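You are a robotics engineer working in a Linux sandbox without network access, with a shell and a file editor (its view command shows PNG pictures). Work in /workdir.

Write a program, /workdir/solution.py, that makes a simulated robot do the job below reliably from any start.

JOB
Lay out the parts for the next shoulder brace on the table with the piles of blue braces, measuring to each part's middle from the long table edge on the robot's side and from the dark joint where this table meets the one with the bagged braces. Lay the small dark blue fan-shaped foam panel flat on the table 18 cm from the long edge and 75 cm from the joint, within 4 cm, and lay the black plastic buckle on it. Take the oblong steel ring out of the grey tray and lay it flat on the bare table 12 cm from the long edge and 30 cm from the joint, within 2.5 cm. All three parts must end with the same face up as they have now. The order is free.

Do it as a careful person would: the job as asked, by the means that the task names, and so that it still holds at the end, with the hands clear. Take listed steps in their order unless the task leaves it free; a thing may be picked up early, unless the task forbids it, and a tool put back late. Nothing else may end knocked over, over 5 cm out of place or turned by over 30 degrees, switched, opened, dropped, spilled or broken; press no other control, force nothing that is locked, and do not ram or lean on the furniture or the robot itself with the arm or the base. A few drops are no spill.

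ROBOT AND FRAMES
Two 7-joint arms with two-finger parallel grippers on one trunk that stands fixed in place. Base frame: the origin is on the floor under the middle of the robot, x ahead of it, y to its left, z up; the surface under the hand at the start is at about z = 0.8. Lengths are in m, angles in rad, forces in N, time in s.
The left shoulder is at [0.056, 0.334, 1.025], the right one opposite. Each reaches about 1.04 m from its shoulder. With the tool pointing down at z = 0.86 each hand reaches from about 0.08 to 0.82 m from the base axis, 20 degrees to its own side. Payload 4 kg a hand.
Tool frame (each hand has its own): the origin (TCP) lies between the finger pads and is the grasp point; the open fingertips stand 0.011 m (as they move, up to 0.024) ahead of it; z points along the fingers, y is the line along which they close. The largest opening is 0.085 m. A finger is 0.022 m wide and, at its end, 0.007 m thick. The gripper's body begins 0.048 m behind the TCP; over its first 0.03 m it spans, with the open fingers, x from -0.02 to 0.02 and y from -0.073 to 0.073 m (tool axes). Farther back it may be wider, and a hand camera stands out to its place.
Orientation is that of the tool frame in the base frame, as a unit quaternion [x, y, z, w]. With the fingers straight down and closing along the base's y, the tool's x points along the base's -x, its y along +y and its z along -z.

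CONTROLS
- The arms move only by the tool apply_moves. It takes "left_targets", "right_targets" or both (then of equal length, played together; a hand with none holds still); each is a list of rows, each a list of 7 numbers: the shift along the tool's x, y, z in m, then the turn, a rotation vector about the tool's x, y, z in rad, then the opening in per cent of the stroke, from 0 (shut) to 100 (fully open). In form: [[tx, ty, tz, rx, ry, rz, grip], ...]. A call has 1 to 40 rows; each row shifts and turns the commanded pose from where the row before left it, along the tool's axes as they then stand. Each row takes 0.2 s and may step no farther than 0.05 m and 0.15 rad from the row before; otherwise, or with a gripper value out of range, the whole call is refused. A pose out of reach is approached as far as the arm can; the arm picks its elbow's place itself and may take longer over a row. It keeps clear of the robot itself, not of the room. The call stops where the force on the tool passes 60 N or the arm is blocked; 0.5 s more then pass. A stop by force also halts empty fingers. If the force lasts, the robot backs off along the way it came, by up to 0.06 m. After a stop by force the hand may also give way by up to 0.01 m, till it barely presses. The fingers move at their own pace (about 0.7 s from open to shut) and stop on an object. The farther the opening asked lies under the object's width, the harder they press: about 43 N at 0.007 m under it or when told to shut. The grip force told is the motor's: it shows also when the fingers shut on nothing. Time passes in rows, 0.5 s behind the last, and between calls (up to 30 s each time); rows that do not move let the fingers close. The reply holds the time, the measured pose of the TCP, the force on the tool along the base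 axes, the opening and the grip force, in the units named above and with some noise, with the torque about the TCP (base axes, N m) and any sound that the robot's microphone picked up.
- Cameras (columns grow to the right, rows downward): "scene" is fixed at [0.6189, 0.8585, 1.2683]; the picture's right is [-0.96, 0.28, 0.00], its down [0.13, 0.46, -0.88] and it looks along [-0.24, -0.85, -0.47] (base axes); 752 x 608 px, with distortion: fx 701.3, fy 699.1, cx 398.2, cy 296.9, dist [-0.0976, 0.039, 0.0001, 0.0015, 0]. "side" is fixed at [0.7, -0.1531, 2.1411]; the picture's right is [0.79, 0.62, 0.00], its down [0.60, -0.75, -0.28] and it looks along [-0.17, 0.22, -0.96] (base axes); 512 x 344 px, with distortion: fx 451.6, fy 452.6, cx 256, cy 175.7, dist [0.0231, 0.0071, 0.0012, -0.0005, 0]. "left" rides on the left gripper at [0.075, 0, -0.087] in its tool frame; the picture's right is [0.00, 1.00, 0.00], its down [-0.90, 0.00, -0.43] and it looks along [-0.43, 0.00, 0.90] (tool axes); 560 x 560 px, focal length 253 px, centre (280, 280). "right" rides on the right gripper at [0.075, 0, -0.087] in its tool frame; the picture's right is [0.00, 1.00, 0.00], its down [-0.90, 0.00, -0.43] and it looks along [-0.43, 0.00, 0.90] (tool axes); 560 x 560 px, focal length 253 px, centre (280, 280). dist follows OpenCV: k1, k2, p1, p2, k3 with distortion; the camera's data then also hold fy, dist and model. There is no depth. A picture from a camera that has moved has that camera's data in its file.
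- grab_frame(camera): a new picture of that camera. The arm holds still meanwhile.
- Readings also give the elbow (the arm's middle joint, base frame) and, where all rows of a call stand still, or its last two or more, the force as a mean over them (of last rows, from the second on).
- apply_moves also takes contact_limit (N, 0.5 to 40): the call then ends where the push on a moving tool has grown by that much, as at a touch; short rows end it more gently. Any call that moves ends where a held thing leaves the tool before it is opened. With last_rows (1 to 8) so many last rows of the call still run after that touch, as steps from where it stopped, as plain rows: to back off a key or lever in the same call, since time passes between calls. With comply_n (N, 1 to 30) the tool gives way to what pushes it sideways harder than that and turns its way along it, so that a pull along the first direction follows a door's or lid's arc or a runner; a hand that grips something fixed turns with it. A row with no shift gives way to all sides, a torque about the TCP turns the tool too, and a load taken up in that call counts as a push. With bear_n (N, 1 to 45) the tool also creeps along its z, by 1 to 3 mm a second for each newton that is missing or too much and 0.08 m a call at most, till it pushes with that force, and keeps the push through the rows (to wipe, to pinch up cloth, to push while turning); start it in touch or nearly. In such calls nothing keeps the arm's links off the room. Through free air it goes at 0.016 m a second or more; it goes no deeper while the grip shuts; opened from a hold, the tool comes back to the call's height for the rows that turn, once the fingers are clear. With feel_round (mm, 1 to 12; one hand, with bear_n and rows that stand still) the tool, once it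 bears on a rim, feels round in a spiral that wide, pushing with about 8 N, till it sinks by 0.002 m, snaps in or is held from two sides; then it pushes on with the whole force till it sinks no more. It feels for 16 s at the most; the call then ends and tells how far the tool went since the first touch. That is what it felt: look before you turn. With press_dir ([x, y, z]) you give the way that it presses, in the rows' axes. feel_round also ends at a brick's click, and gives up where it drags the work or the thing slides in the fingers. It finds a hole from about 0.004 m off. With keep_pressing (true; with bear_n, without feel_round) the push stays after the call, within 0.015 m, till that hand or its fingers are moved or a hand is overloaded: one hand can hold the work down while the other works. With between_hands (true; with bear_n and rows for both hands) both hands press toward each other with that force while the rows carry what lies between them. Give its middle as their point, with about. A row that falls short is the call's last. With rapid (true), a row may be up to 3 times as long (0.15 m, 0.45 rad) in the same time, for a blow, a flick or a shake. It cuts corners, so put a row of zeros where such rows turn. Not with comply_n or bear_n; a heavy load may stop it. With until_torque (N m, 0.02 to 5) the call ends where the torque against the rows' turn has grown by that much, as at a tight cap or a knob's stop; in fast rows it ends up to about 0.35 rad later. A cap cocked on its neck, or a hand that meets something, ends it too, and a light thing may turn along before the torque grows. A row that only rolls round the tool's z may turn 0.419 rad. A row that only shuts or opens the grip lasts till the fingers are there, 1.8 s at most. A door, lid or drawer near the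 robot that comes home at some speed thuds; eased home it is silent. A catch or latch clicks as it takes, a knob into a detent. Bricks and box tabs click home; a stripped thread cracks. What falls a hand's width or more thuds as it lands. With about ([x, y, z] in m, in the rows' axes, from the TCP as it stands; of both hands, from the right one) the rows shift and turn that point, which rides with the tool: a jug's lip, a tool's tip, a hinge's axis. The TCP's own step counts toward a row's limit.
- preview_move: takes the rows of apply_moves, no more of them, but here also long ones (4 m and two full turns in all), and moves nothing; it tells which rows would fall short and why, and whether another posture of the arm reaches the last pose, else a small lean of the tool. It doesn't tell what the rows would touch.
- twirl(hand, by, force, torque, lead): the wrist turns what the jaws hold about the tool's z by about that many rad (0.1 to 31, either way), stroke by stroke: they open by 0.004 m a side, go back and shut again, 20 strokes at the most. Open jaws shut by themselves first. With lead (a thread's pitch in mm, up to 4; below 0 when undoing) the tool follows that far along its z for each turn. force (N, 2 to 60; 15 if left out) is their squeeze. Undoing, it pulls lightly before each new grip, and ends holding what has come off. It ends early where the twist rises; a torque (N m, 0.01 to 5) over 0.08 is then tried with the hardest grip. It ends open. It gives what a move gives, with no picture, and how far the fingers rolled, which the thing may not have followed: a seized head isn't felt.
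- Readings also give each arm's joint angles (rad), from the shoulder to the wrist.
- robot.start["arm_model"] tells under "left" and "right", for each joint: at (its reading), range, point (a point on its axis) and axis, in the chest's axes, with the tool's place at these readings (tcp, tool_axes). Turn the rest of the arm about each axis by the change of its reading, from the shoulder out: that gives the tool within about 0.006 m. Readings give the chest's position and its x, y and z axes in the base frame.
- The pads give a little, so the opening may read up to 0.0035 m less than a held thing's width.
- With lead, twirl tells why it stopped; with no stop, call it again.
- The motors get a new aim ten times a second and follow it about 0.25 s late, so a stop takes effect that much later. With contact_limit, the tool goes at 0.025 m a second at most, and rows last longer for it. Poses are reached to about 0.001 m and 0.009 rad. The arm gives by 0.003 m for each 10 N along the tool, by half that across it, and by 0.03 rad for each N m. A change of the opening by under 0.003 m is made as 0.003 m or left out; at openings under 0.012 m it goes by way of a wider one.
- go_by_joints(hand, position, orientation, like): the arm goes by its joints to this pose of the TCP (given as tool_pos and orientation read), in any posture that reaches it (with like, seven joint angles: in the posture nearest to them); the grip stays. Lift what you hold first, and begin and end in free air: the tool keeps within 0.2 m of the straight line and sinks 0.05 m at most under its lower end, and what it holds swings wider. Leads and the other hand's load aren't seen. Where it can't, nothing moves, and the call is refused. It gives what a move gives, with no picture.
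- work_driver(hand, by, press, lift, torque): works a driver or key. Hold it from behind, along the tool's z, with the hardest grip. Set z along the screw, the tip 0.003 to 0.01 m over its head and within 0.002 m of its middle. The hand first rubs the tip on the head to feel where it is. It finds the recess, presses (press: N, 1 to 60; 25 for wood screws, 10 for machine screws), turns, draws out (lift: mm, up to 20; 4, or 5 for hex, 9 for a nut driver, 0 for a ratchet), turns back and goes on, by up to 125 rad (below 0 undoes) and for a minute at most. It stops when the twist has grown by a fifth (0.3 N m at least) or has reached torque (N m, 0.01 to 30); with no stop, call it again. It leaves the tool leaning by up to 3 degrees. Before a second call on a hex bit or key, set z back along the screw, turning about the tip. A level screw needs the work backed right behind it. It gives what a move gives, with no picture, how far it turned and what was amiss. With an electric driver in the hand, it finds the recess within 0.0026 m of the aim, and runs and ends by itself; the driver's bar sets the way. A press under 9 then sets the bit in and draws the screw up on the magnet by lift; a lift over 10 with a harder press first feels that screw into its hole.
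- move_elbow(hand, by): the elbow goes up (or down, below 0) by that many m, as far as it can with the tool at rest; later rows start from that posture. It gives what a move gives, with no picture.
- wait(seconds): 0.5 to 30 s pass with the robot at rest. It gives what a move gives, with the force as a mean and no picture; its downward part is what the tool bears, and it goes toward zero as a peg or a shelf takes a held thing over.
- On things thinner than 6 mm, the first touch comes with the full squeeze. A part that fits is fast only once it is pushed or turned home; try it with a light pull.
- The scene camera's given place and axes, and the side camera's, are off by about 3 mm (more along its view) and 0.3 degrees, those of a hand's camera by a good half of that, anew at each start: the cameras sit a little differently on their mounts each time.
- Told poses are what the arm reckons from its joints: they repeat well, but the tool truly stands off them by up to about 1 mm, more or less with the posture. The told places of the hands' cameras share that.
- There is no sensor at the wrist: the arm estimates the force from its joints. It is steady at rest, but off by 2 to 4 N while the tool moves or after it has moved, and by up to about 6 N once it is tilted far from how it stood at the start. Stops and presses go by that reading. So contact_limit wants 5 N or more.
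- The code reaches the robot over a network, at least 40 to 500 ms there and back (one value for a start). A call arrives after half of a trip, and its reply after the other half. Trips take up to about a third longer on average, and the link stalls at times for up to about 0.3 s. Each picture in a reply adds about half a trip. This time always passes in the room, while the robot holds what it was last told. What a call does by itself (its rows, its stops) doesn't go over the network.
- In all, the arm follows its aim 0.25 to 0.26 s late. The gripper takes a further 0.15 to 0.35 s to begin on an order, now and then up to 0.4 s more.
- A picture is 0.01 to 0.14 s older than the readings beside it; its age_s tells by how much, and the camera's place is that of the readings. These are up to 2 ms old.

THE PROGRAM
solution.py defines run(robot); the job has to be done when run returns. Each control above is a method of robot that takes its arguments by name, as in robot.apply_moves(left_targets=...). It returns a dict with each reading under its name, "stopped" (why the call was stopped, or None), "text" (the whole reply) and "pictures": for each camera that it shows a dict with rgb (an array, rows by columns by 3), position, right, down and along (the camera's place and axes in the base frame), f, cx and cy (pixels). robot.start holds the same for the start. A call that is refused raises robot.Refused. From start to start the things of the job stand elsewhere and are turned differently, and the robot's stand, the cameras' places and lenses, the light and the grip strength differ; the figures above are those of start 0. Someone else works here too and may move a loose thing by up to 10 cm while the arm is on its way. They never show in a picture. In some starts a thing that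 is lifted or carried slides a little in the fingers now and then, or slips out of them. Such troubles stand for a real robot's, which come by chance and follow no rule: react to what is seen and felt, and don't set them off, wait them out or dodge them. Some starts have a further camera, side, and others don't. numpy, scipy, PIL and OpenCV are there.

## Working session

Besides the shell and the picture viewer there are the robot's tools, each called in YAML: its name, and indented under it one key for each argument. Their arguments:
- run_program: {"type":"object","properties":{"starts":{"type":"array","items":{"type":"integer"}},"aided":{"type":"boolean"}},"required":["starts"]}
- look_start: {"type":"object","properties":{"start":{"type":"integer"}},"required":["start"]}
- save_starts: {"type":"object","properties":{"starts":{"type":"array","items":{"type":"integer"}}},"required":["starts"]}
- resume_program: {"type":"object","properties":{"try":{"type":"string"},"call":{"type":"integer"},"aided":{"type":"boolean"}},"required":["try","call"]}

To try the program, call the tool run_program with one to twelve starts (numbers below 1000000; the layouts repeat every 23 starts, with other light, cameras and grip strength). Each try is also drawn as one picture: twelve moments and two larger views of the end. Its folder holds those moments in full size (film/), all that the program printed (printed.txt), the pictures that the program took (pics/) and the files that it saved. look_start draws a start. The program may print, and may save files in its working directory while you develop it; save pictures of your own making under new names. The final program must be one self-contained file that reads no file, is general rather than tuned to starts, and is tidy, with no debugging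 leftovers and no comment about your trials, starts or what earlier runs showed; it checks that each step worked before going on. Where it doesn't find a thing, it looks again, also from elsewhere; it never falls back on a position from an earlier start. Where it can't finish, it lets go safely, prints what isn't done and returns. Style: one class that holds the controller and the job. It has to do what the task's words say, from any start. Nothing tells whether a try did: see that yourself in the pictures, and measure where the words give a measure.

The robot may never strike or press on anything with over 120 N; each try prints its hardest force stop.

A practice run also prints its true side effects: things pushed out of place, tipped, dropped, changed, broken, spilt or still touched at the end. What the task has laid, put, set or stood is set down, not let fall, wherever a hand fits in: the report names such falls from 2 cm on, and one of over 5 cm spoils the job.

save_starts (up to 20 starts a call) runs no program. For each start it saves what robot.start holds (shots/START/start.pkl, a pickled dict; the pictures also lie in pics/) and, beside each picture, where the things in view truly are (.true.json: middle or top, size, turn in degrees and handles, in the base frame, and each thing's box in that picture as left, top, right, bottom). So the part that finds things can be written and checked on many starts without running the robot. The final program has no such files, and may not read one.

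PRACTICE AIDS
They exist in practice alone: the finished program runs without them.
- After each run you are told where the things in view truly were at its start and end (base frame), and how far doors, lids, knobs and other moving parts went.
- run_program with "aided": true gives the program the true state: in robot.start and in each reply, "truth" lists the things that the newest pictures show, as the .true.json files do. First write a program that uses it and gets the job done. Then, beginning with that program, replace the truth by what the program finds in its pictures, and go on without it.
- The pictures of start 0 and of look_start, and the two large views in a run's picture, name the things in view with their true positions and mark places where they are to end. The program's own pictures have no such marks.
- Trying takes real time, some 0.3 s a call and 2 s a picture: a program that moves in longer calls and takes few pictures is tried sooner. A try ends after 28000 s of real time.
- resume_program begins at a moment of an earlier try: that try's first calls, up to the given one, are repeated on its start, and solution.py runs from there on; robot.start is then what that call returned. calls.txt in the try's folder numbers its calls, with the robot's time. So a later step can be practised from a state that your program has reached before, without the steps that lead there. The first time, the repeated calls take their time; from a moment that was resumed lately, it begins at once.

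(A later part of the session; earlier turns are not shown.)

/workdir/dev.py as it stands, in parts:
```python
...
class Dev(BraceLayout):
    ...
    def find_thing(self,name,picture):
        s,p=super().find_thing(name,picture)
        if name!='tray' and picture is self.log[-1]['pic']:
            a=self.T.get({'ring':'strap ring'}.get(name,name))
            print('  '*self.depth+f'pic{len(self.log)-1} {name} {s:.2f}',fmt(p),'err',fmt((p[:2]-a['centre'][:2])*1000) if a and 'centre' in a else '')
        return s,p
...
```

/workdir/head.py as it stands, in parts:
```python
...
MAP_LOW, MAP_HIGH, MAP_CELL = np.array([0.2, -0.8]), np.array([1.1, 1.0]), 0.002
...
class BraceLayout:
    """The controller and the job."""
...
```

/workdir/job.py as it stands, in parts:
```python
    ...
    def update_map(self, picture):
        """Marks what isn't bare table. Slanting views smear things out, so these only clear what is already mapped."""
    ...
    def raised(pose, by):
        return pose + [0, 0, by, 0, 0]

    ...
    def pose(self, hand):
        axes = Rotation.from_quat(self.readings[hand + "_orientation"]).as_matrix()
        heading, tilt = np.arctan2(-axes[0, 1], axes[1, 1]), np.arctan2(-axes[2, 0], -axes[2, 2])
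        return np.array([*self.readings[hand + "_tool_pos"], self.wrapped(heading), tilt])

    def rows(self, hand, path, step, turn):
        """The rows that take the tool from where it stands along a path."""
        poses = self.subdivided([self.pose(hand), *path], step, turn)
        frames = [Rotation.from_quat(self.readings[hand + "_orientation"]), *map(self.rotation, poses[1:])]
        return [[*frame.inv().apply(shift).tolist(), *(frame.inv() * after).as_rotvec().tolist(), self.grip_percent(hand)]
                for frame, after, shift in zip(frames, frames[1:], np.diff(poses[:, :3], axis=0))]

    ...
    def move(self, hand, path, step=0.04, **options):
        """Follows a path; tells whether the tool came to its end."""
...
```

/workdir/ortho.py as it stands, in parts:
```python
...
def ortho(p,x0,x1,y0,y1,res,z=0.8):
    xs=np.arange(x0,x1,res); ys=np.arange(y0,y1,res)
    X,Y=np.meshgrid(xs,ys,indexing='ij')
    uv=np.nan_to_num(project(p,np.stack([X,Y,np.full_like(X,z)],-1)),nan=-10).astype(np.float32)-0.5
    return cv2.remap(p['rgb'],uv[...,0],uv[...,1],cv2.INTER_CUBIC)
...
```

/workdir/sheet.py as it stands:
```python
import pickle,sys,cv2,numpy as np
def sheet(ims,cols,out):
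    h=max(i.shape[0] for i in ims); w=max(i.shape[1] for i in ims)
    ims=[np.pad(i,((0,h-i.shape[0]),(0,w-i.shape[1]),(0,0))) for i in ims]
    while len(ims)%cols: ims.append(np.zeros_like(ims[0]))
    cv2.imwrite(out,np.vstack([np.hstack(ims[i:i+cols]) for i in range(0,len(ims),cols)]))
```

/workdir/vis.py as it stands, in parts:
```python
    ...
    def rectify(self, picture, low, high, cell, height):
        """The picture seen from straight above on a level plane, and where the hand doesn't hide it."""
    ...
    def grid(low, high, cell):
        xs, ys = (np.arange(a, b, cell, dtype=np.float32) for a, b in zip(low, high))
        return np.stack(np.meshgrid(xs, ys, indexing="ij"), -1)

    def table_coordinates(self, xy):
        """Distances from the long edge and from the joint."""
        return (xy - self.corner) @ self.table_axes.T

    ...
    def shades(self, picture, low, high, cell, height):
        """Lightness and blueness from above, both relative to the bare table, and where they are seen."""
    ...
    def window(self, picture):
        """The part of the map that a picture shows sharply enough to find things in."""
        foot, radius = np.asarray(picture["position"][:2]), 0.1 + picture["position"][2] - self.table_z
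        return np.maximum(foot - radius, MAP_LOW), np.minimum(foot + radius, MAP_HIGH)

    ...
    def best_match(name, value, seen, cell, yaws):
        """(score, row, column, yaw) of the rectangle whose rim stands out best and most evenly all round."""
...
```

View /workdir/runs/008_start0/film.png

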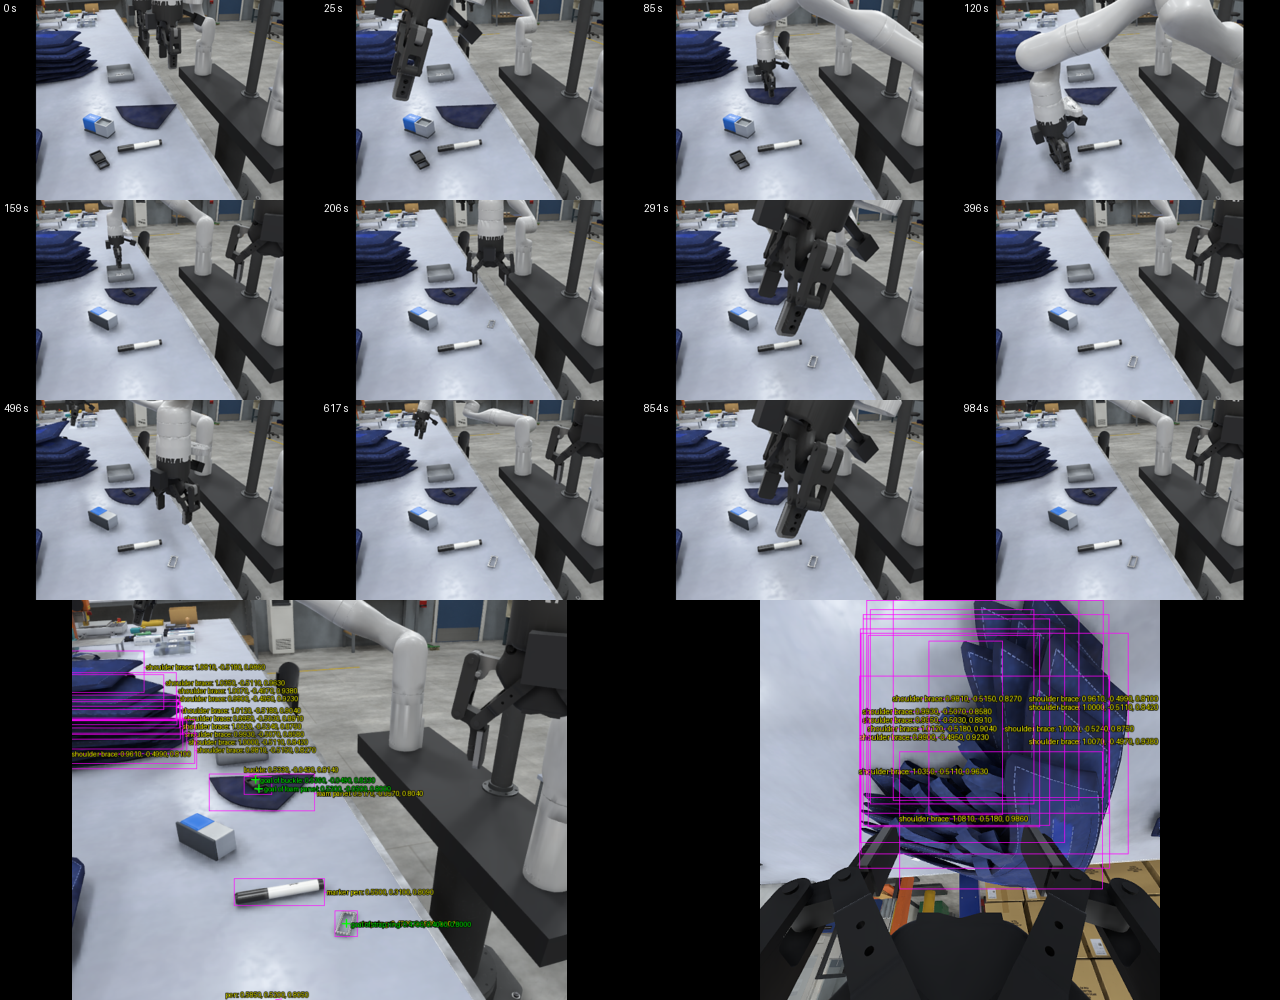

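```bash
cd /workdir && ls runs/008_start0 runs/008_start0/film; sed -n '48,62p;150,160p' runs/008_start0/calls.txt | cut -c1-260; cut -c1-170 runs/008_start3/printed.txt | head -60
```

```text
runs/008_start0:
calls.txt
film
film.png
log.pkl
pics
printed.txt
solution.py

runs/008_start0/film:
00_0s.png
01_25s.png
02_85s.png
03_120s.png
04_159s.png
05_206s.png
06_291s.png
07_396s.png
08_496s.png
09_617s.png
10_854s.png
11_984s.png
48 136.0 s apply_moves
49 141.9 s apply_moves
50 146.7 s apply_moves
51 146.8 s grab_frame
52 150.9 s apply_moves
53 151.1 s grab_frame
54 152.8 s preview_move
55 152.9 s preview_move
56 154.6 s apply_moves
57 156.8 s apply_moves
58 156.9 s grab_frame
59 159.1 s apply_moves
60 163.5 s apply_moves
61 164.6 s apply_moves
62 166.4 s apply_moves
150 398.7 s grab_frame
151 402.7 s apply_moves
152 403.8 s apply_moves
153 404.0 s grab_frame
154 406.6 s apply_moves
155 407.8 s apply_moves
156 407.9 s grab_frame
157 410.5 s apply_moves
158 411.6 s apply_moves
159 411.8 s grab_frame
160 414.6 s apply_moves
pic6 buckle 0.60 [0.549 0.191 2.749] err [2.600 6.8]
pic6 ring 0.21 [0.709 0.095 2.334] err [159.2 425.2]
26 survey -> None
58 touch left [0.472 0.350 0.823 0.638 0.000] -> -0.0004
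76 touch left [0.501 0.002 0.827 -0.041 0.000] -> 0.0066
76 panel_is_still {} -> True
80 slide left panel [0.032 -0.101] -> None
SHORT right [0.566 -0.068 1.138 0.757 0.000] [0.564 -0.073 1.136 0.745 -0.001] None
95 lay_panel -> True
SHORT right [0.350 -0.500 1.100 0.300 0.000] [0.352 -0.500 1.107 0.305 -0.009] None
pic10 buckle 0.59 [0.548 0.185 2.727] err [1.600 1.185]
106 plan_grip left buckle -> ([0.548 0.185 0.819 2.727 -0.000],0.0560,0.0340)
pic11 buckle 0.62 [0.464 0.204 2.727] err [5.9 -2.515]
115 pick left buckle [0.548 0.185 0.819 2.727 -0.000] 0.0560 0.0340 -> False w 0.0561
pic12 buckle 0.59 [0.460 0.208 2.749] err [1.600 1.085]
123 plan_grip left buckle -> ([0.460 0.208 0.811 1.178 0.000],0.0850,0.0720)
pic13 buckle 0.59 [0.459 0.205 2.705] err [0.600 -2.015]
134 touch left [0.459 0.205 0.811 1.134 0.000] -> -0.0002
136 pick left buckle [0.460 0.208 0.811 1.178 0.000] 0.0850 0.0720 -> True w 0.0729
142 carry left [0.530 -0.100] -> True w 0.0729
145 touch left [0.530 -0.100 0.823 0.614 -0.003] -> 0.0089
SHORT left [0.350 0.550 1.100 0.800 0.000] [0.352 0.553 1.093 0.795 -0.006] None
pic14 buckle 0.61 [0.531 -0.102 2.225] err [-1.400 -2.615]
160 lay_buckle -> True
pic15 ring 0.68 [0.548 -0.330 0.022] err [-1.600 0.185]
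164 in_reach right ([0.548 -0.330 0.876 3.164 0.000],[0.548 -0.330 0.826 3.164 -0.000]) -> False
164 plan_grip right ring -> ([0.548 -0.330 0.826 0.022 0.000],0.0440,0.0220)
pic16 ring 0.76 [0.549 -0.329 0.022] err [-1.015 0.785]
175 touch right [0.549 -0.329 0.826 0.022 0.000] -> 0.0043
177 pick right ring [0.548 -0.330 0.826 0.022 0.000] 0.0440 0.0220 -> True w 0.0221
177 in_reach right ([0.549 -0.329 0.854 0.018 -0.004],[0.519 -0.279 0.869 0.183 -0.004],[0.489 -0.230 0.869 0.349 -0.004],[0.460 -0.180 0.854 0.514 -0.004],[0.430 -0.130 
177 in_reach right ([0.549 -0.329 0.854 0.018 -0.004],[0.519 -0.279 0.869 0.238 -0.004],[0.489 -0.230 0.869 0.459 -0.004],[0.460 -0.180 0.854 0.679 -0.004],[0.430 -0.130 
SHORT right [0.422 0.182 0.854 1.065 -0.004] [0.409 -0.053 0.852 0.622 -0.011] stopped in row 26 (right hand): the held thing left the tool; the commanded pose is now the
184 carry right [0.422 0.182] -> False w 0.0092
pic17 ring 0.01 [0.428 -0.018 0.894] err [16.8 56.1]
pic18 ring 0.09 [0.673 0.206 0.916] err [262.2 280.4]
pic19 ring 0.44 [0.412 -0.073 0.698] err [0.600 1.185]
pic20 ring 0.34 [0.410 -0.073 0.698] err [-0.600 0.685]
pic21 ring 0.26 [0.408 -0.072 0.654] err [-3.000 2.185]
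pic22 ring 0.46 [0.411 -0.072 0.588] err [0.000 1.985]
220 plan_grip left ring -> None
229 touch left [0.411 -0.072 0.829 2.159 -0.000] -> 0.0052
232 slide left ring [-0.013 0.060] -> None
234 nudge left ring -> None
pic23 ring 0.11 [0.532 -0.087 2.181] err [133.6 -70.9]
pic24 ring 0.17 [0.675 0.201 0.894] err [277.0 216.7]
pic25 ring 0.08 [0.673 0.193 0.828] err [274.6 209.2]
pic26 ring 0.02 [0.593 0.059 1.374] err [194.8 75.2]
pic33 buckle 0.14 [0.580 0.266 0.044] err [47.6 365.2]
pic33 ring 0.25 [0.778 0.652 0.088] err [380.2 668.2]
289 survey ((-0.0700,0.1000)) -> None
pic34 ring 0.02 [0.628 -0.165 2.771] err [230.2 -148.9]
pic35 ring 0.19 [0.674 0.201 0.872] err [276.4 216.9]
pic36 ring 0.07 [0.674 0.193 0.938] err [275.8 209.2]
pic37 ring 0.16 [0.395 -0.014 0.676] err [-3.200 2.385]
pic44 buckle 0.23 [0.890 0.391 1.287] err [357.6 489.9]
pic44 ring 0.07 [0.895 0.307 1.593] err [496.6 322.9]
362 survey ((-0.0300,-0.1000)) -> None
pic45 ring 0.03 [0.629 -0.165 2.771] err [230.8 -149.0]
pic46 ring 0.11 [0.673 0.200 0.806] err [274.6 216.3]
```

```bash
cd /workdir && cat > crops.py <<'E'
# crops.py run name i j k ...   rectified crops about the true place
import pickle,sys,numpy as np,cv2
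from ortho import ortho
from sheet import sheet
ims=[]
name={'ring':'strap ring'}.get(sys.argv[1],sys.argv[1]); R=0.045 if sys.argv[1]=='ring' else 0.08
for spec in sys.argv[2:]:
    run,idx=spec.split(':'); L=pickle.load(open(f'runs/{run}/log.pkl','rb'))
    for i in map(int,idx.split(',')):
        e=L[i]; c=e['truth'][name]['centre']
        im=ortho(e['pic'],c[0]-R,c[0]+R,c[1]-R,c[1]+R,R/120,c[2])[:,:,::-1].copy()
        cv2.putText(im,f"{run[-2:]}:{i} h{e['pic']['position'][2]-.8:.2f}",(2,14),0,.5,(0,0,255)); ims.append(im)
sheet(ims,6,'v/c.png')
E
python3 crops.py ring 008_start0:13,15,16,17,18,19,20,21,22,23,24,31 008_start3:114,115,116,117,118,119,120,121,122,133,134,135
```

```text
(no output)
```

View /workdir/v/c.png

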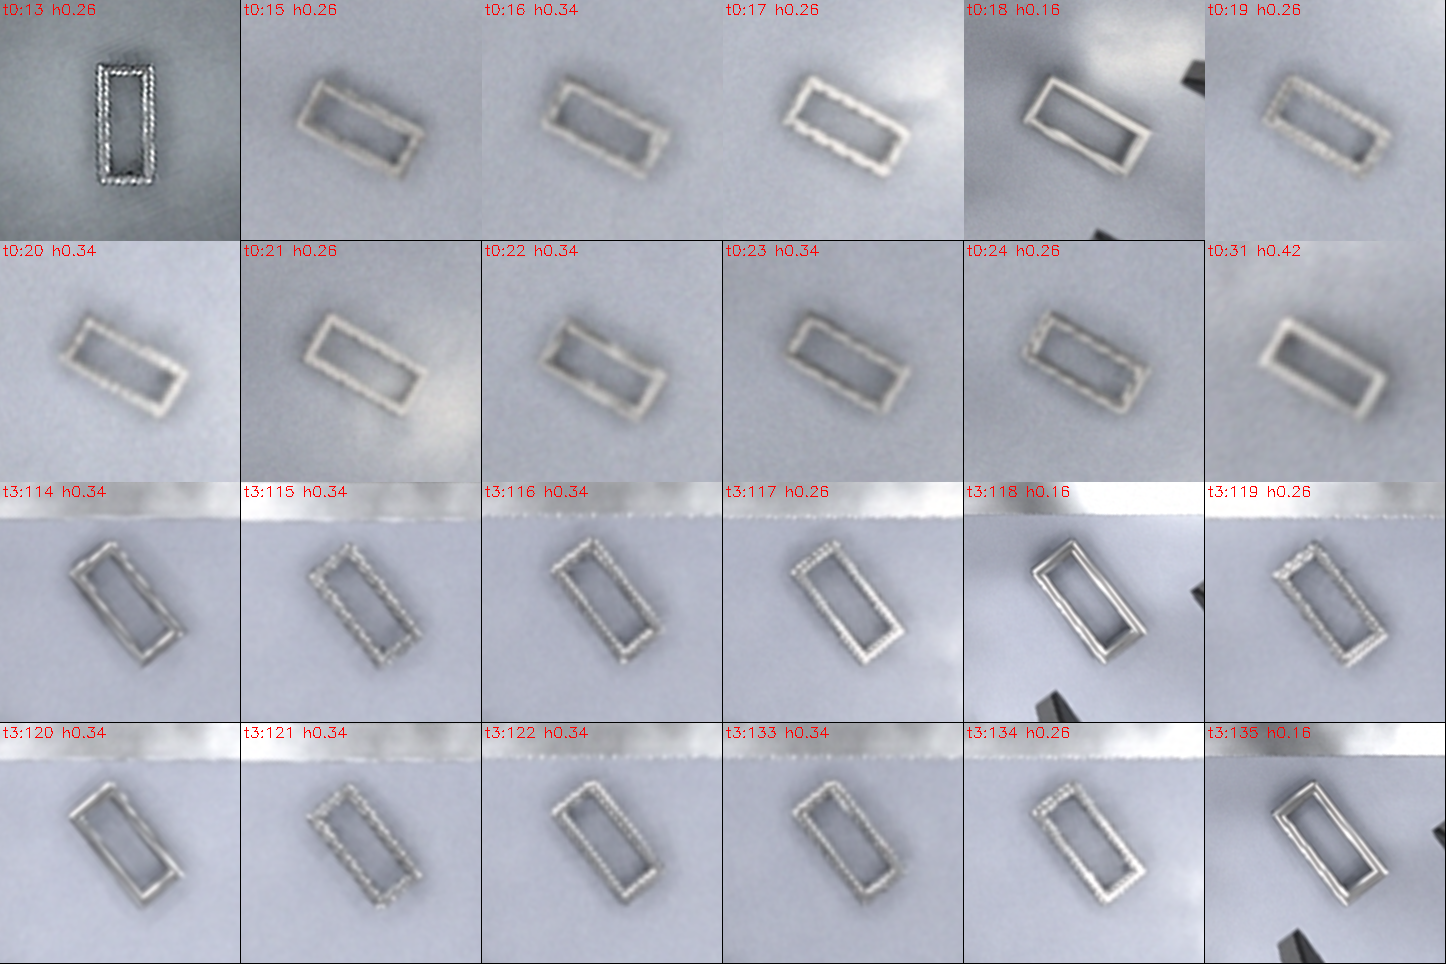

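```bash
cd /workdir && cat > evalring.py <<'E'
import pickle,sys,glob,time,numpy as np,cv2
from multiprocessing import Pool
from ortho import project
cv2.setNumThreads(1)
exec(open('head.py').read()+open('job.py').read()+open('vis.py').read())
class R: start={}
def data():
    for run,idx in (('008_start0',[2,13,14,15,16,17,18,19,20,21,22,23,24,31,44,46,47]),('008_start3',[2,15,16,17,18,19,20,21,22,23,114,115,116,117,118,119,120,121,122,135])):
        L=pickle.load(open(f'runs/{run}/log.pkl','rb'))
        for i in idx: yield run,i,L[i]['pic'],np.array(L[i]['truth']['strap ring']['centre']),L[-1]['corner']
    for f in sorted(glob.glob('runs/007_*/log.pkl')):
        L=pickle.load(open(f,'rb')); T={a['name']:a for a in L[0]['truth']}; c=T['empty grey tray']['centre']
        for i in (0,5,7):
            e=L[i]; e['pic']['opening']=e['width']; T.update({a['name']:a for a in e['truth']})
            yield f[5:-8],i,e['pic'],np.array(T['strap ring']['centre']),np.array([c[0]-.2,c[1]+.98])
def hp(light,cell):
    l=np.log(light+.1); return cv2.GaussianBlur(np.abs(l-cv2.GaussianBlur(l,(0,0),0.0015/cell)),(0,0),0.001/cell)
F={'l':lambda l,b,c:np.log(l+.1),'l-2b':lambda l,b,c:np.log(l+.1)-2*b,'l-4b':lambda l,b,c:.7*np.log(l+.1)-3*b,'b':lambda l,b,c:-3*b,'l-2b+hp':lambda l,b,c:.7*np.log(l+.1)-2*b+2*hp(l,c)}
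def one(d):
    run,i,p,c,corner=d
    j=BraceLayout(R); j.corner=corner; j.table_axes=np.array([[1.,0],[0,-1]])
    cell=0.0012; low,high=j.window(p)
    l,b,seen=j.shades(p,low,high,cell,c[2]-.8+.001); g=j.grid(low,high,cell); seen=seen&(j.table_coordinates(g)[...,0]>0)
    near=np.linalg.norm(g-c[:2],axis=-1)<0.045
    out=f"{run[4:]:8} {i:3} h{p['position'][2]-.8:.2f} "
    for n,f in F.items():
        v=f(l,b,cell).astype(np.float32)
        if near.any():
            r,cc=np.where(near); sl=np.s_[r.min():r.max(),cc.min():cc.max()]
            t=j.best_match('ring',v[sl],seen[sl],cell,np.arange(0,np.pi,np.pi/48))[0]
        else: t=0
        fa=j.best_match('ring',v,seen&~near,cell,np.arange(0,np.pi,np.pi/24))[0]
        out+=f'| {t:5.2f} {fa:4.2f} '
    return out
if __name__=='__main__':
    print(list(F))
    with Pool(2) as P:
        for o in P.imap(one,data()): print(o)
E
time python3 evalring.py
```

```text
['l', 'l-2b', 'l-4b', 'b', 'l-2b+hp']
start0     2 h0.42 |  0.70 0.18 |  0.77 0.34 |  0.75 0.38 |  0.54 0.34 |  0.76 0.31 
start0    13 h0.26 |  0.55 0.03 |  0.68 0.05 |  0.69 0.06 |  0.59 0.16 |  0.70 0.03 
start0    14 h0.16 |  0.61 0.00 |  0.72 0.01 |  0.72 0.03 |  0.50 0.04 |  0.78 0.02 
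start0    15 h0.26 |  0.03 0.02 |  0.68 0.05 |  0.75 0.07 |  0.58 0.05 |  0.72 0.05 
start0    16 h0.34 |  0.33 0.03 |  0.71 0.05 |  0.75 0.06 |  0.64 0.07 |  0.73 0.14 
start0    17 h0.26 |  0.61 0.03 |  0.78 0.05 |  0.79 0.08 |  0.60 0.14 |  0.77 0.06 
start0    18 h0.16 |  0.65 0.00 |  0.81 0.01 |  0.82 0.03 |  0.60 0.03 |  0.80 0.01 
start0    19 h0.26 |  0.31 0.03 |  0.73 0.06 |  0.78 0.07 |  0.69 0.09 |  0.75 0.04 
start0    20 h0.34 |  0.29 0.03 |  0.71 0.13 |  0.75 0.17 |  0.65 0.06 |  0.73 0.08 
start0    21 h0.26 |  0.18 0.03 |  0.45 0.07 |  0.57 0.09 |  0.56 0.07 |  0.63 0.07 
start0    22 h0.34 |  0.03 0.03 |  0.67 0.07 |  0.73 0.10 |  0.63 0.07 |  0.69 0.13 
start0    23 h0.34 |  0.24 0.05 |  0.70 0.09 |  0.76 0.10 |  0.63 0.10 |  0.75 0.12 
start0    24 h0.26 |  0.00 0.02 |  0.64 0.05 |  0.74 0.06 |  0.67 0.08 |  0.73 0.04 
start0    31 h0.42 |  0.46 0.03 |  0.71 0.19 |  0.74 0.15 |  0.55 0.08 |  0.73 0.18 
start0    44 h0.36 |  0.00 0.16 |  0.00 0.23 |  0.00 0.26 |  0.00 0.28 |  0.00 0.26 
start0    46 h0.33 |  0.00 0.23 |  0.00 0.33 |  0.00 0.51 |  0.00 0.45 |  0.00 0.40 
start0    47 h0.33 |  0.00 0.17 |  0.00 0.38 |  0.00 0.47 |  0.00 0.37 |  0.00 0.38 
start3     2 h0.42 |  0.62 0.10 |  0.71 0.30 |  0.70 0.35 |  0.50 0.25 |  0.72 0.29 
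start3    15 h0.26 |  0.65 0.02 |  0.75 0.06 |  0.75 0.06 |  0.61 0.07 |  0.75 0.04 
start3    16 h0.16 |  0.72 0.00 |  0.81 0.01 |  0.81 0.02 |  0.65 0.05 |  0.83 0.02 
start3    17 h0.26 | -0.02 0.01 |  0.55 0.04 |  0.71 0.05 |  0.69 0.04 |  0.70 0.07 
start3    18 h0.34 |  0.01 0.05 |  0.40 0.04 |  0.61 0.08 |  0.66 0.10 |  0.50 0.23 
start3    19 h0.34 |  0.33 0.04 |  0.70 0.05 |  0.75 0.10 |  0.62 0.11 |  0.75 0.11 
start3    20 h0.26 |  0.20 0.02 |  0.66 0.07 |  0.73 0.03 |  0.67 0.04 |  0.73 0.16 
start3    21 h0.34 |  0.13 0.04 |  0.65 0.04 |  0.73 0.04 |  0.65 0.05 |  0.73 0.09 
start3    22 h0.26 |  0.39 0.03 |  0.70 0.08 |  0.76 0.08 |  0.69 0.03 |  0.77 0.08 
start3    23 h0.26 |  0.01 0.05 |  0.51 0.02 |  0.70 0.03 |  0.68 0.06 |  0.69 0.11 
start3   114 h0.34 |  0.00 0.03 |  0.39 0.04 |  0.60 0.07 |  0.64 0.07 |  0.62 0.10 
start3   115 h0.34 | -0.01 0.01 |  0.28 0.04 |  0.61 0.05 |  0.65 0.05 |  0.61 0.10 
start3   116 h0.34 |  0.15 0.05 |  0.56 0.08 |  0.69 0.13 |  0.69 0.16 |  0.70 0.25 
start3   117 h0.26 |  0.54 0.02 |  0.76 0.11 |  0.78 0.05 |  0.67 0.05 |  0.80 0.11 
start3   118 h0.16 |  0.00 0.00 |  0.27 0.01 |  0.70 0.02 |  0.71 0.03 |  0.62 0.01 
start3   119 h0.26 | -0.00 0.01 |  0.56 0.10 |  0.71 0.16 |  0.68 0.11 |  0.72 0.14 
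start3   120 h0.34 | -0.00 0.07 |  0.13 0.11 |  0.51 0.09 |  0.66 0.12 |  0.37 0.18 
start3   121 h0.34 | -0.00 0.05 |  0.44 0.05 |  0.65 0.06 |  0.65 0.11 |  0.64 0.16 
start3   122 h0.34 |  0.02 0.02 |  0.57 0.04 |  0.67 0.05 |  0.64 0.04 |  0.67 0.19 
start3   135 h0.16 |  0.06 0.00 |  0.67 0.00 |  0.73 0.01 |  0.66 0.02 |  0.75 0.01 
start0     0 h0.41 |  0.60 0.24 |  0.68 0.35 |  0.73 0.32 |  0.51 0.28 |  0.83 0.54 
start0     5 h0.27 |  0.49 0.20 |  0.63 0.07 |  0.65 0.18 |  0.56 0.17 |  0.77 0.23 
start0     7 h0.15 |  0.55 0.00 |  0.64 0.01 |  0.66 0.02 |  0.50 0.04 |  0.74 0.01 
start1     0 h0.41 |  0.67 0.08 |  0.75 0.06 |  0.75 0.08 |  0.59 0.15 |  0.78 0.11 
start1     5 h0.27 |  0.51 0.16 |  0.67 0.17 |  0.69 0.12 |  0.59 0.11 |  0.75 0.30 
start1     7 h0.15 |  0.73 0.00 |  0.80 0.00 |  0.80 0.01 |  0.65 0.02 |  0.84 0.01 
start11    0 h0.41 |  0.29 0.04 |  0.55 0.11 |  0.61 0.12 |  0.52 0.07 |  0.70 0.17 
start11    5 h0.27 |  0.44 0.06 |  0.64 0.08 |  0.68 0.08 |  0.59 0.08 |  0.77 0.24 
start11    7 h0.15 |  0.70 0.00 |  0.80 0.00 |  0.80 0.01 |  0.67 0.01 |  0.85 0.00 
start2     0 h0.41 |  0.68 0.05 |  0.74 0.11 |  0.72 0.07 |  0.48 0.08 |  0.75 0.10 
start2     5 h0.27 |  0.53 0.13 |  0.69 0.02 |  0.70 0.03 |  0.56 0.09 |  0.75 0.20 
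start2     7 h0.15 |  0.74 0.00 |  0.81 0.00 |  0.80 0.01 |  0.62 0.01 |  0.82 0.01 
start3     0 h0.41 |  0.71 0.11 |  0.78 0.16 |  0.76 0.19 |  0.56 0.27 |  0.78 0.16 
start3     5 h0.27 |  0.53 0.12 |  0.69 0.08 |  0.70 0.08 |  0.59 0.11 |  0.73 0.14 
start3     7 h0.15 |  0.74 0.00 |  0.82 0.01 |  0.82 0.01 |  0.65 0.03 |  0.86 0.00 
start5     0 h0.41 |  0.69 0.10 |  0.79 0.27 |  0.80 0.25 |  0.68 0.38 |  0.83 0.28 
start5     5 h0.27 |  0.52 0.13 |  0.66 0.09 |  0.69 0.07 |  0.61 0.13 |  0.79 0.18 
start5     7 h0.15 |  0.00 0.00 |  0.00 0.02 |  0.00 0.03 |  0.00 0.02 |  0.00 0.00 
start7     0 h0.41 |  0.69 0.24 |  0.75 0.19 |  0.73 0.27 |  0.48 0.25 |  0.79 0.26 
start7     5 h0.27 |  0.49 0.16 |  0.65 0.18 |  0.67 0.21 |  0.56 0.18 |  0.76 0.16 
start7     7 h0.15 |  0.72 0.00 |  0.78 0.01 |  0.77 0.06 |  0.58 0.06 |  0.84 0.03 
start8     0 h0.41 |  0.02 0.04 |  0.27 0.11 |  0.41 0.12 |  0.37 0.10 |  0.41 0.10 
start8     5 h0.27 |  0.47 0.11 |  0.63 0.05 |  0.64 0.08 |  0.49 0.17 |  0.67 0.16 
start8     7 h0.15 |  0.72 0.00 |  0.79 0.01 |  0.78 0.02 |  0.57 0.02 |  0.81 0.01 
real	2m50.665s
user	5m34.911s
sys	0m2.421s
```

```bash
cd /workdir && grep -n "" runs/008_start0/calls.txt | sed -n '176,186p' | cut -c1-100; cat > x1.py <<'E'

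def run(robot):
    j=BraceLayout(robot)
    j.readings=robot.apply_moves(right_targets=[[0,0,0,0,0,0,100]])
    print(j.pose('right'), j.readings['right_joint angles'], j.readings['right_elbow'])
    p=j.pose('right')
    for tgt in (j.raised(p,0.035), p+[-0.05,0,0.035,0,0], p+[-0.05,0,0,0,0], p+[0.03,0,0,0,0]):
        print(robot.preview_move(right_targets=j.rows('right',[tgt],0.04,0.13))['text'])
    j.move('right',[j.raised(p,0.035),p+[-0.1,0,0.035,0,0]])
    print(j.readings['text'])
    print(robot.start.get('arm_model'))
E
cat head.py job.py vis.py x1.py > solution.py; awk '$2>424 && $2<440' runs/008_start0/calls.txt; python3 -c "
import pickle; d=pickle.load(open('shots/0/start.pkl','rb')); print(d['arm_model'])"
```

```text
176:176 444.6 s apply_moves
177:177 445.5 s apply_moves
178:178 445.6 s grab_frame
179:179 448.2 s apply_moves
180:180 449.2 s apply_moves
181:181 449.4 s grab_frame
182:182 450.5 s apply_moves
183:183 451.4 s apply_moves
184:184 451.6 s grab_frame
185:185 452.8 s apply_moves
186:186 453.7 s apply_moves
165 426.0 s apply_moves
166 426.2 s grab_frame
167 433.1 s apply_moves
168 434.2 s apply_moves
169 434.4 s grab_frame
170 436.9 s apply_moves
171 438.0 s apply_moves
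172 438.2 s grab_frame
{'left': {'at': [-0.72134, 0.46042, -1.24355, 1.51215, 0.43686, 1.47812, 2.61171], 'range': [[-3.05433, 3.05433], [-2.19911, 2.19911], [-3.05433, 3.05433], [0.03491, 2.53073], [-3.05433, 3.05433], [-2.04204, 2.04204], [-3.05433, 3.05433]], 'point': [[0.06, 0.33, -0.1284], [0.0565, 0.334, 0.0], [0.1224, 0.4006, 0.1885], [0.1899, 0.4572, 0.3796], [0.3664, 0.3473, 0.3635], [0.4574, 0.2938, 0.354], [0.4577, 0.2936, 0.1865]], 'axis': [[0.0, 0.0, -1.0], [-0.6604, 0.751, 0.0], [0.3337, 0.2934, 0.8959], [0.4247, 0.8016, -0.4207], [0.8597, -0.5028, -0.0901], [0.5049, 0.8632, 0.0006], [0.0024, -0.0007, -1.0]], 'slides': [False, False, False, False, False, False, False], 'tcp': [0.458, 0.2935, 0.0445], 'tool_axes': [[-1.0, -0.0006, -0.0024], [-0.0006, 1.0, -0.0007], [0.0024, -0.0007, -1.0]]}, 'right': {'at': [0.30107, 0.4002, -0.38729, 1.37567, 0.1494, 1.39207, 2.45498], 'range': [[-3.05433, 3.05433], [-2.19911, 2.19911], [-3.05433, 3.05433], [0.03491, 2.53073], [-3.05433, 3.05433], [-2.04204, 2.04204], [-3.05433, 3.05433]], 'point': [[0.06, -0.33, -0.1284], [0.0616, -0.3351, 0.0], [0.1418, -0.3169, 0.1938], [0.2162, -0.2876, 0.3884], [0.371, -0.1525, 0.3528], [0.4515, -0.0863, 0.3343], [0.4517, -0.0858, 0.1668]], 'axis': [[0.0, 0.0, 1.0], [-0.2965, 0.955, 0.0], [-0.3721, -0.1155, -0.921], [-0.6067, 0.7812, 0.1472], [-0.7612, -0.6243, 0.1753], [-0.6341, 0.7733, 0.0006], [-0.0015, -0.002, 1.0]], 'slides': [False, False, False, False, False, False, False], 'tcp': [0.4519, -0.0855, 0.0248], 'tool_axes': [[-1.0, -0.0001, -0.0015], [-0.0001, 1.0, 0.002], [0.0015, 0.002, -1.0]]}}
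```

resume_program:
  try: "008_start0"
  call: 169
  aided: true

```text
start 0: the program ran to its end; ended at 437 s after 6 calls; force stops 0; side effects: spare dater tipped; spare dater was pushed out of place; shoulder brace is still touched; picture: runs/009_start0/film.png
truly, at the start (base frame, m): foam panel middle [0.481, 0.14, 0.805], turned 0.0 degrees; buckle middle [0.671, 0.338, 0.805], turned -69.0 degrees; strap ring middle [0.55, -0.28, 0.806], turned 0.0 degrees; marker pen middle [0.55, 0.31, 0.809], turned 0.0 degrees; empty grey tray middle [0.55, -0.28, 0.817], turned 0.0 degrees; blue date stamp middle [0.668, 0.191, 0.825], turned -42.0 degrees; pen middle [0.585, 0.52, 0.805], turned -17.0 degrees
truly, at the end (base frame, m): foam panel middle [0.517, -0.057, 0.804]; buckle middle [0.533, -0.043, 0.814], turned -71.0 degrees; strap ring middle [0.472, 0.398, 0.802], turned 60.0 degrees; shoulder brace middle [0.988, -0.494, 0.923], turned -52.0 degrees; shoulder brace middle [1.011, -0.517, 0.904], turned -52.0 degrees; shoulder brace middle [1.001, -0.524, 0.875], turned -52.0 degrees; shoulder brace middle [1.006, -0.496, 0.938], turned -52.0 degrees; shoulder brace middle [0.994, -0.502, 0.891], turned -52.0 degrees; shoulder brace middle [0.98, -0.515, 0.827], turned -52.0 degrees; shoulder brace middle [0.999, -0.511, 0.842], turned -52.0 degrees; shoulder brace middle [0.993, -0.507, 0.858], turned -52.0 degrees; shoulder brace middle [1.034, -0.511, 0.963]; shoulder brace middle [0.961, -0.499, 0.81], turned -52.0 degrees; shoulder brace middle [1.078, -0.508, 0.985]; empty grey tray middle [0.55, -0.28, 0.817], turned 0.0 degrees; pen middle [0.585, 0.52, 0.805], turned -17.0 degrees
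t_orientation: [-0.389, 0.921, -0.003, -0.001]
left_wrist_force: [-1.2, -0.3, -0.4]
left_wrist_torque: [0.07, -0.38, -0.25]
left_width: 0.0852
left_gripper_force: 0.0
left_joint angles: [-1.62, 0.574, -1.639, 1.525, 0.567, 1.646, 2.358]
left_elbow: [0.037, 0.552, 1.3819]
right_tool_pos: [0.7712, -0.4551, 0.9712]
right_orientation: [-0.082, 0.986, 0.013, 0.147]
right_wrist_force: [-1.3, -0.5, -1.3]
right_wrist_torque: [0.0, -0.13, -0.04]
right_width: 0.0852
right_gripper_force: 0.1
right_joint angles: [-0.517, 1.323, -1.922, 0.747, 1.681, 1.693, 3.058]
right_elbow: [0.4068, -0.5432, 1.1339]
right hand out of reach, approached as far as the arm can: row 1 (row 1: joint 7 at its end (1 is at the shoulder); short by 0.03 m and 0.0 rad)
right joints allow a turn about the tool's z of: [6.109, 0.0]
chest position: [0.0001, -0.0001, 1.0249]
chest axes: [[1.0, 0.0, 0.0], [0.0, 1.0, 0.0], [0.0, 0.0, 1.0]]
{'left': {'at': [-0.72134, 0.46042, -1.24355, 1.51215, 0.43686, 1.47812, 2.61171], 'range': [[-3.05433, 3.05433], [-2.19911, 2.19911], [-3.05433, 3.05433], [0.03491, 2.53073], [-3.05433, 3.05433], [-2.04204, 2.04204], [-3.05433, 3.05433]], 'point': [[0.06, 0.33, -0.1284], [0.0565, 0.334, 0.0], [0.1224, 0.4006, 0.1885], [0.1899, 0.4572, 0.3796], [0.3664, 0.3473, 0.3635], [0.4574, 0.2938, 0.354], [0.4577, 0.2936, 0.1865]], 'axis': [[0.0, 0.0, -1.0], [-0.6604, 0.751, 0.0], [0.3337, 0.2934, 0.8959], [0.4247, 0.8016, -0.4207], [0.8597, -0.5028, -0.0901], [0.5049, 0.8632, 0.0006], [0.0024, -0.0007, -1.0]], 'slides': [False, False, False, False, False, False, False], 'tcp': [0.458, 0.2935, 0.0445], 'tool_axes': [[-1.0, -0.0006, -0.0024], [-0.0006, 1.0, -0.0007], [0.0024, -0.0007, -1.0]]}, 'right': {'at': [0.30107, 0.4002, -0.38729, 1.37567, 0.1494, 1.39207, 2.45498], 'range': [[-3.05433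, 3.05433], [-2.19911, 2.19911], [-3.05433, 3.05433], [0.03491, 2.53073], [-3.05433, 3.05433], [-2.04204, 2.04204], [-3.05433, 3.05433]], 'point': [[0.06, -0.33, -0.1284], [0.0616, -0.3351, 0.0], [0.1418, -0.3169, 0.1938], [0.2162, -0.2876, 0.3884], [0.371, -0.1525, 0.3528], [0.4515, -0.0863, 0.3343], [0.4517, -0.0858, 0.1668]], 'axis': [[0.0, 0.0, 1.0], [-0.2965, 0.955, 0.0], [-0.3721, -0.1155, -0.921], [-0.6067, 0.7812, 0.1472], [-0.7612, -0.6243, 0.1753], [-0.6341, 0.7733, 0.0006], [-0.0015, -0.002, 1.0]], 'slides': [False, False, False, False, False, False, False], 'tcp': [0.4519, -0.0855, 0.0248], 'tool_axes': [[-1.0, -0.0001, -0.0015], [-0.0001, 1.0, 0.002], [0.0015, 0.002, -1.0]]}}
```

```bash
cd /workdir && cat > evalmap2.py <<'E'
import pickle,sys,glob,time,numpy as np,cv2
from sheet import sheet
exec(open('head.py').read()+open('job.py').read()+open('vis.py').read())
class R: start={}
L=pickle.load(open(f'runs/{sys.argv[1]}/log.pkl','rb')); j=BraceLayout(R)
j.corner=L[-1]['corner']; j.table_axes=L[-1]['axes']; j.off_table=j.table_coordinates(j.cells)[...,0]<0
ims=[]; sl=np.s_[130:330,400:640]
for i in map(int,sys.argv[2].split(',')):
    p=L[i]['pic']; j.busy[:]=True; j.update_map(p)
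    top,seen=j.rectify(p,MAP_LOW,MAP_HIGH,MAP_CELL,0); im=np.clip(top,0,255).astype(np.uint8)[...,::-1].copy(); im[~seen]//=3
    cv2.drawContours(im,cv2.findContours(j.busy.astype(np.uint8),cv2.RETR_LIST,cv2.CHAIN_APPROX_NONE)[0],-1,(0,0,255),1)
    ims.append(cv2.resize(im[sl],None,fx=1.5,fy=1.5))
sheet(ims,4,'v/map.png')
E
python3 evalmap2.py 008_start0 0,3,4,5,6,7,10,11
```

```text
(no output)
```

View /workdir/v/map.png

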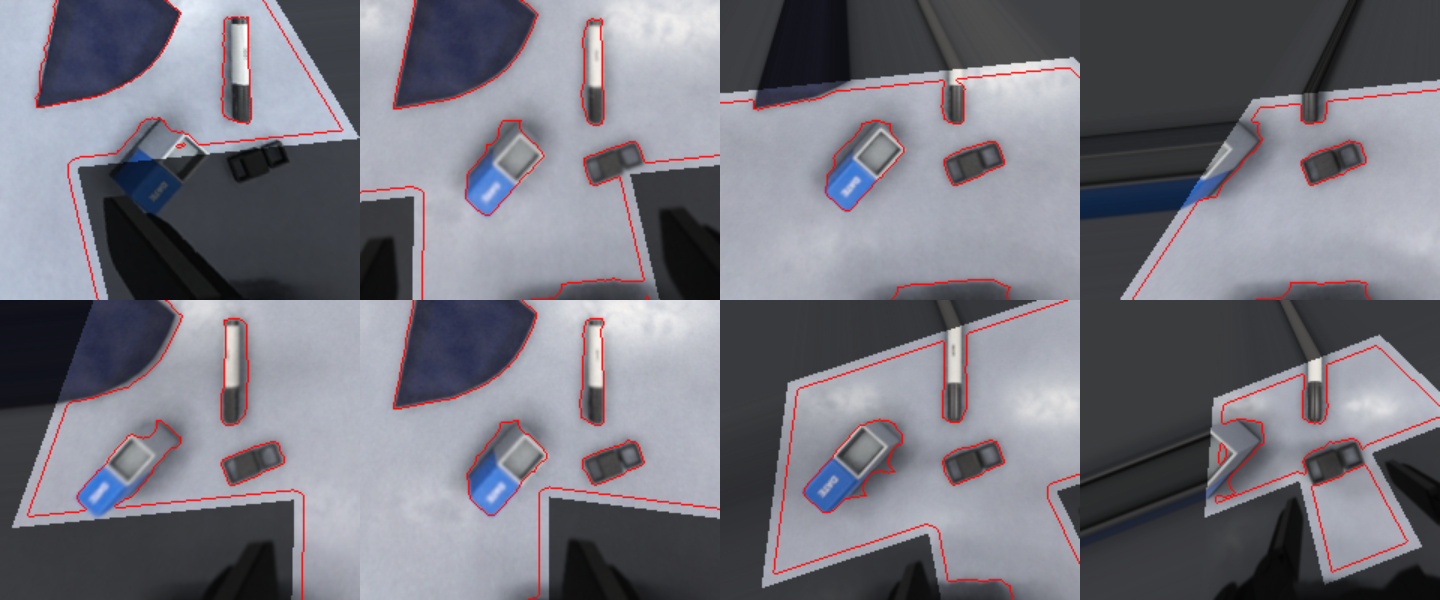

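```bash
cd /workdir && cat > ev3.py <<'E'
import pickle,sys,glob,time,numpy as np,cv2
from sheet import sheet
exec(open('head.py').read()+open('job.py').read()+open('vis.py').read())
class R: start={}
rows=[[],[]]
for run,idx in (('008_start0',(3,6,10)),('008_start3',(3,6,10))):
  L=pickle.load(open(f'runs/{run}/log.pkl','rb')); j=BraceLayout(R)
  j.corner=L[-1]['corner']; j.table_axes=L[-1]['axes']
  sl=np.s_[110:330,400:620]
  for i in idx:
    l,b,seen=j.shades(L[i]['pic'],MAP_LOW,MAP_HIGH,MAP_CELL,0)
    b=cv2.GaussianBlur(b,(0,0),1.5)
    rows[0].append(cv2.applyColorMap(np.clip((l[sl]-.4)*320,0,255).astype(np.uint8),cv2.COLORMAP_JET))
    rows[1].append(cv2.applyColorMap(np.clip(128+b[sl]*1000,0,255).astype(np.uint8),cv2.COLORMAP_JET))
sheet(rows[0]+rows[1],6,'v/map.png')
E
python3 ev3.py
```

```text
(no output)
```

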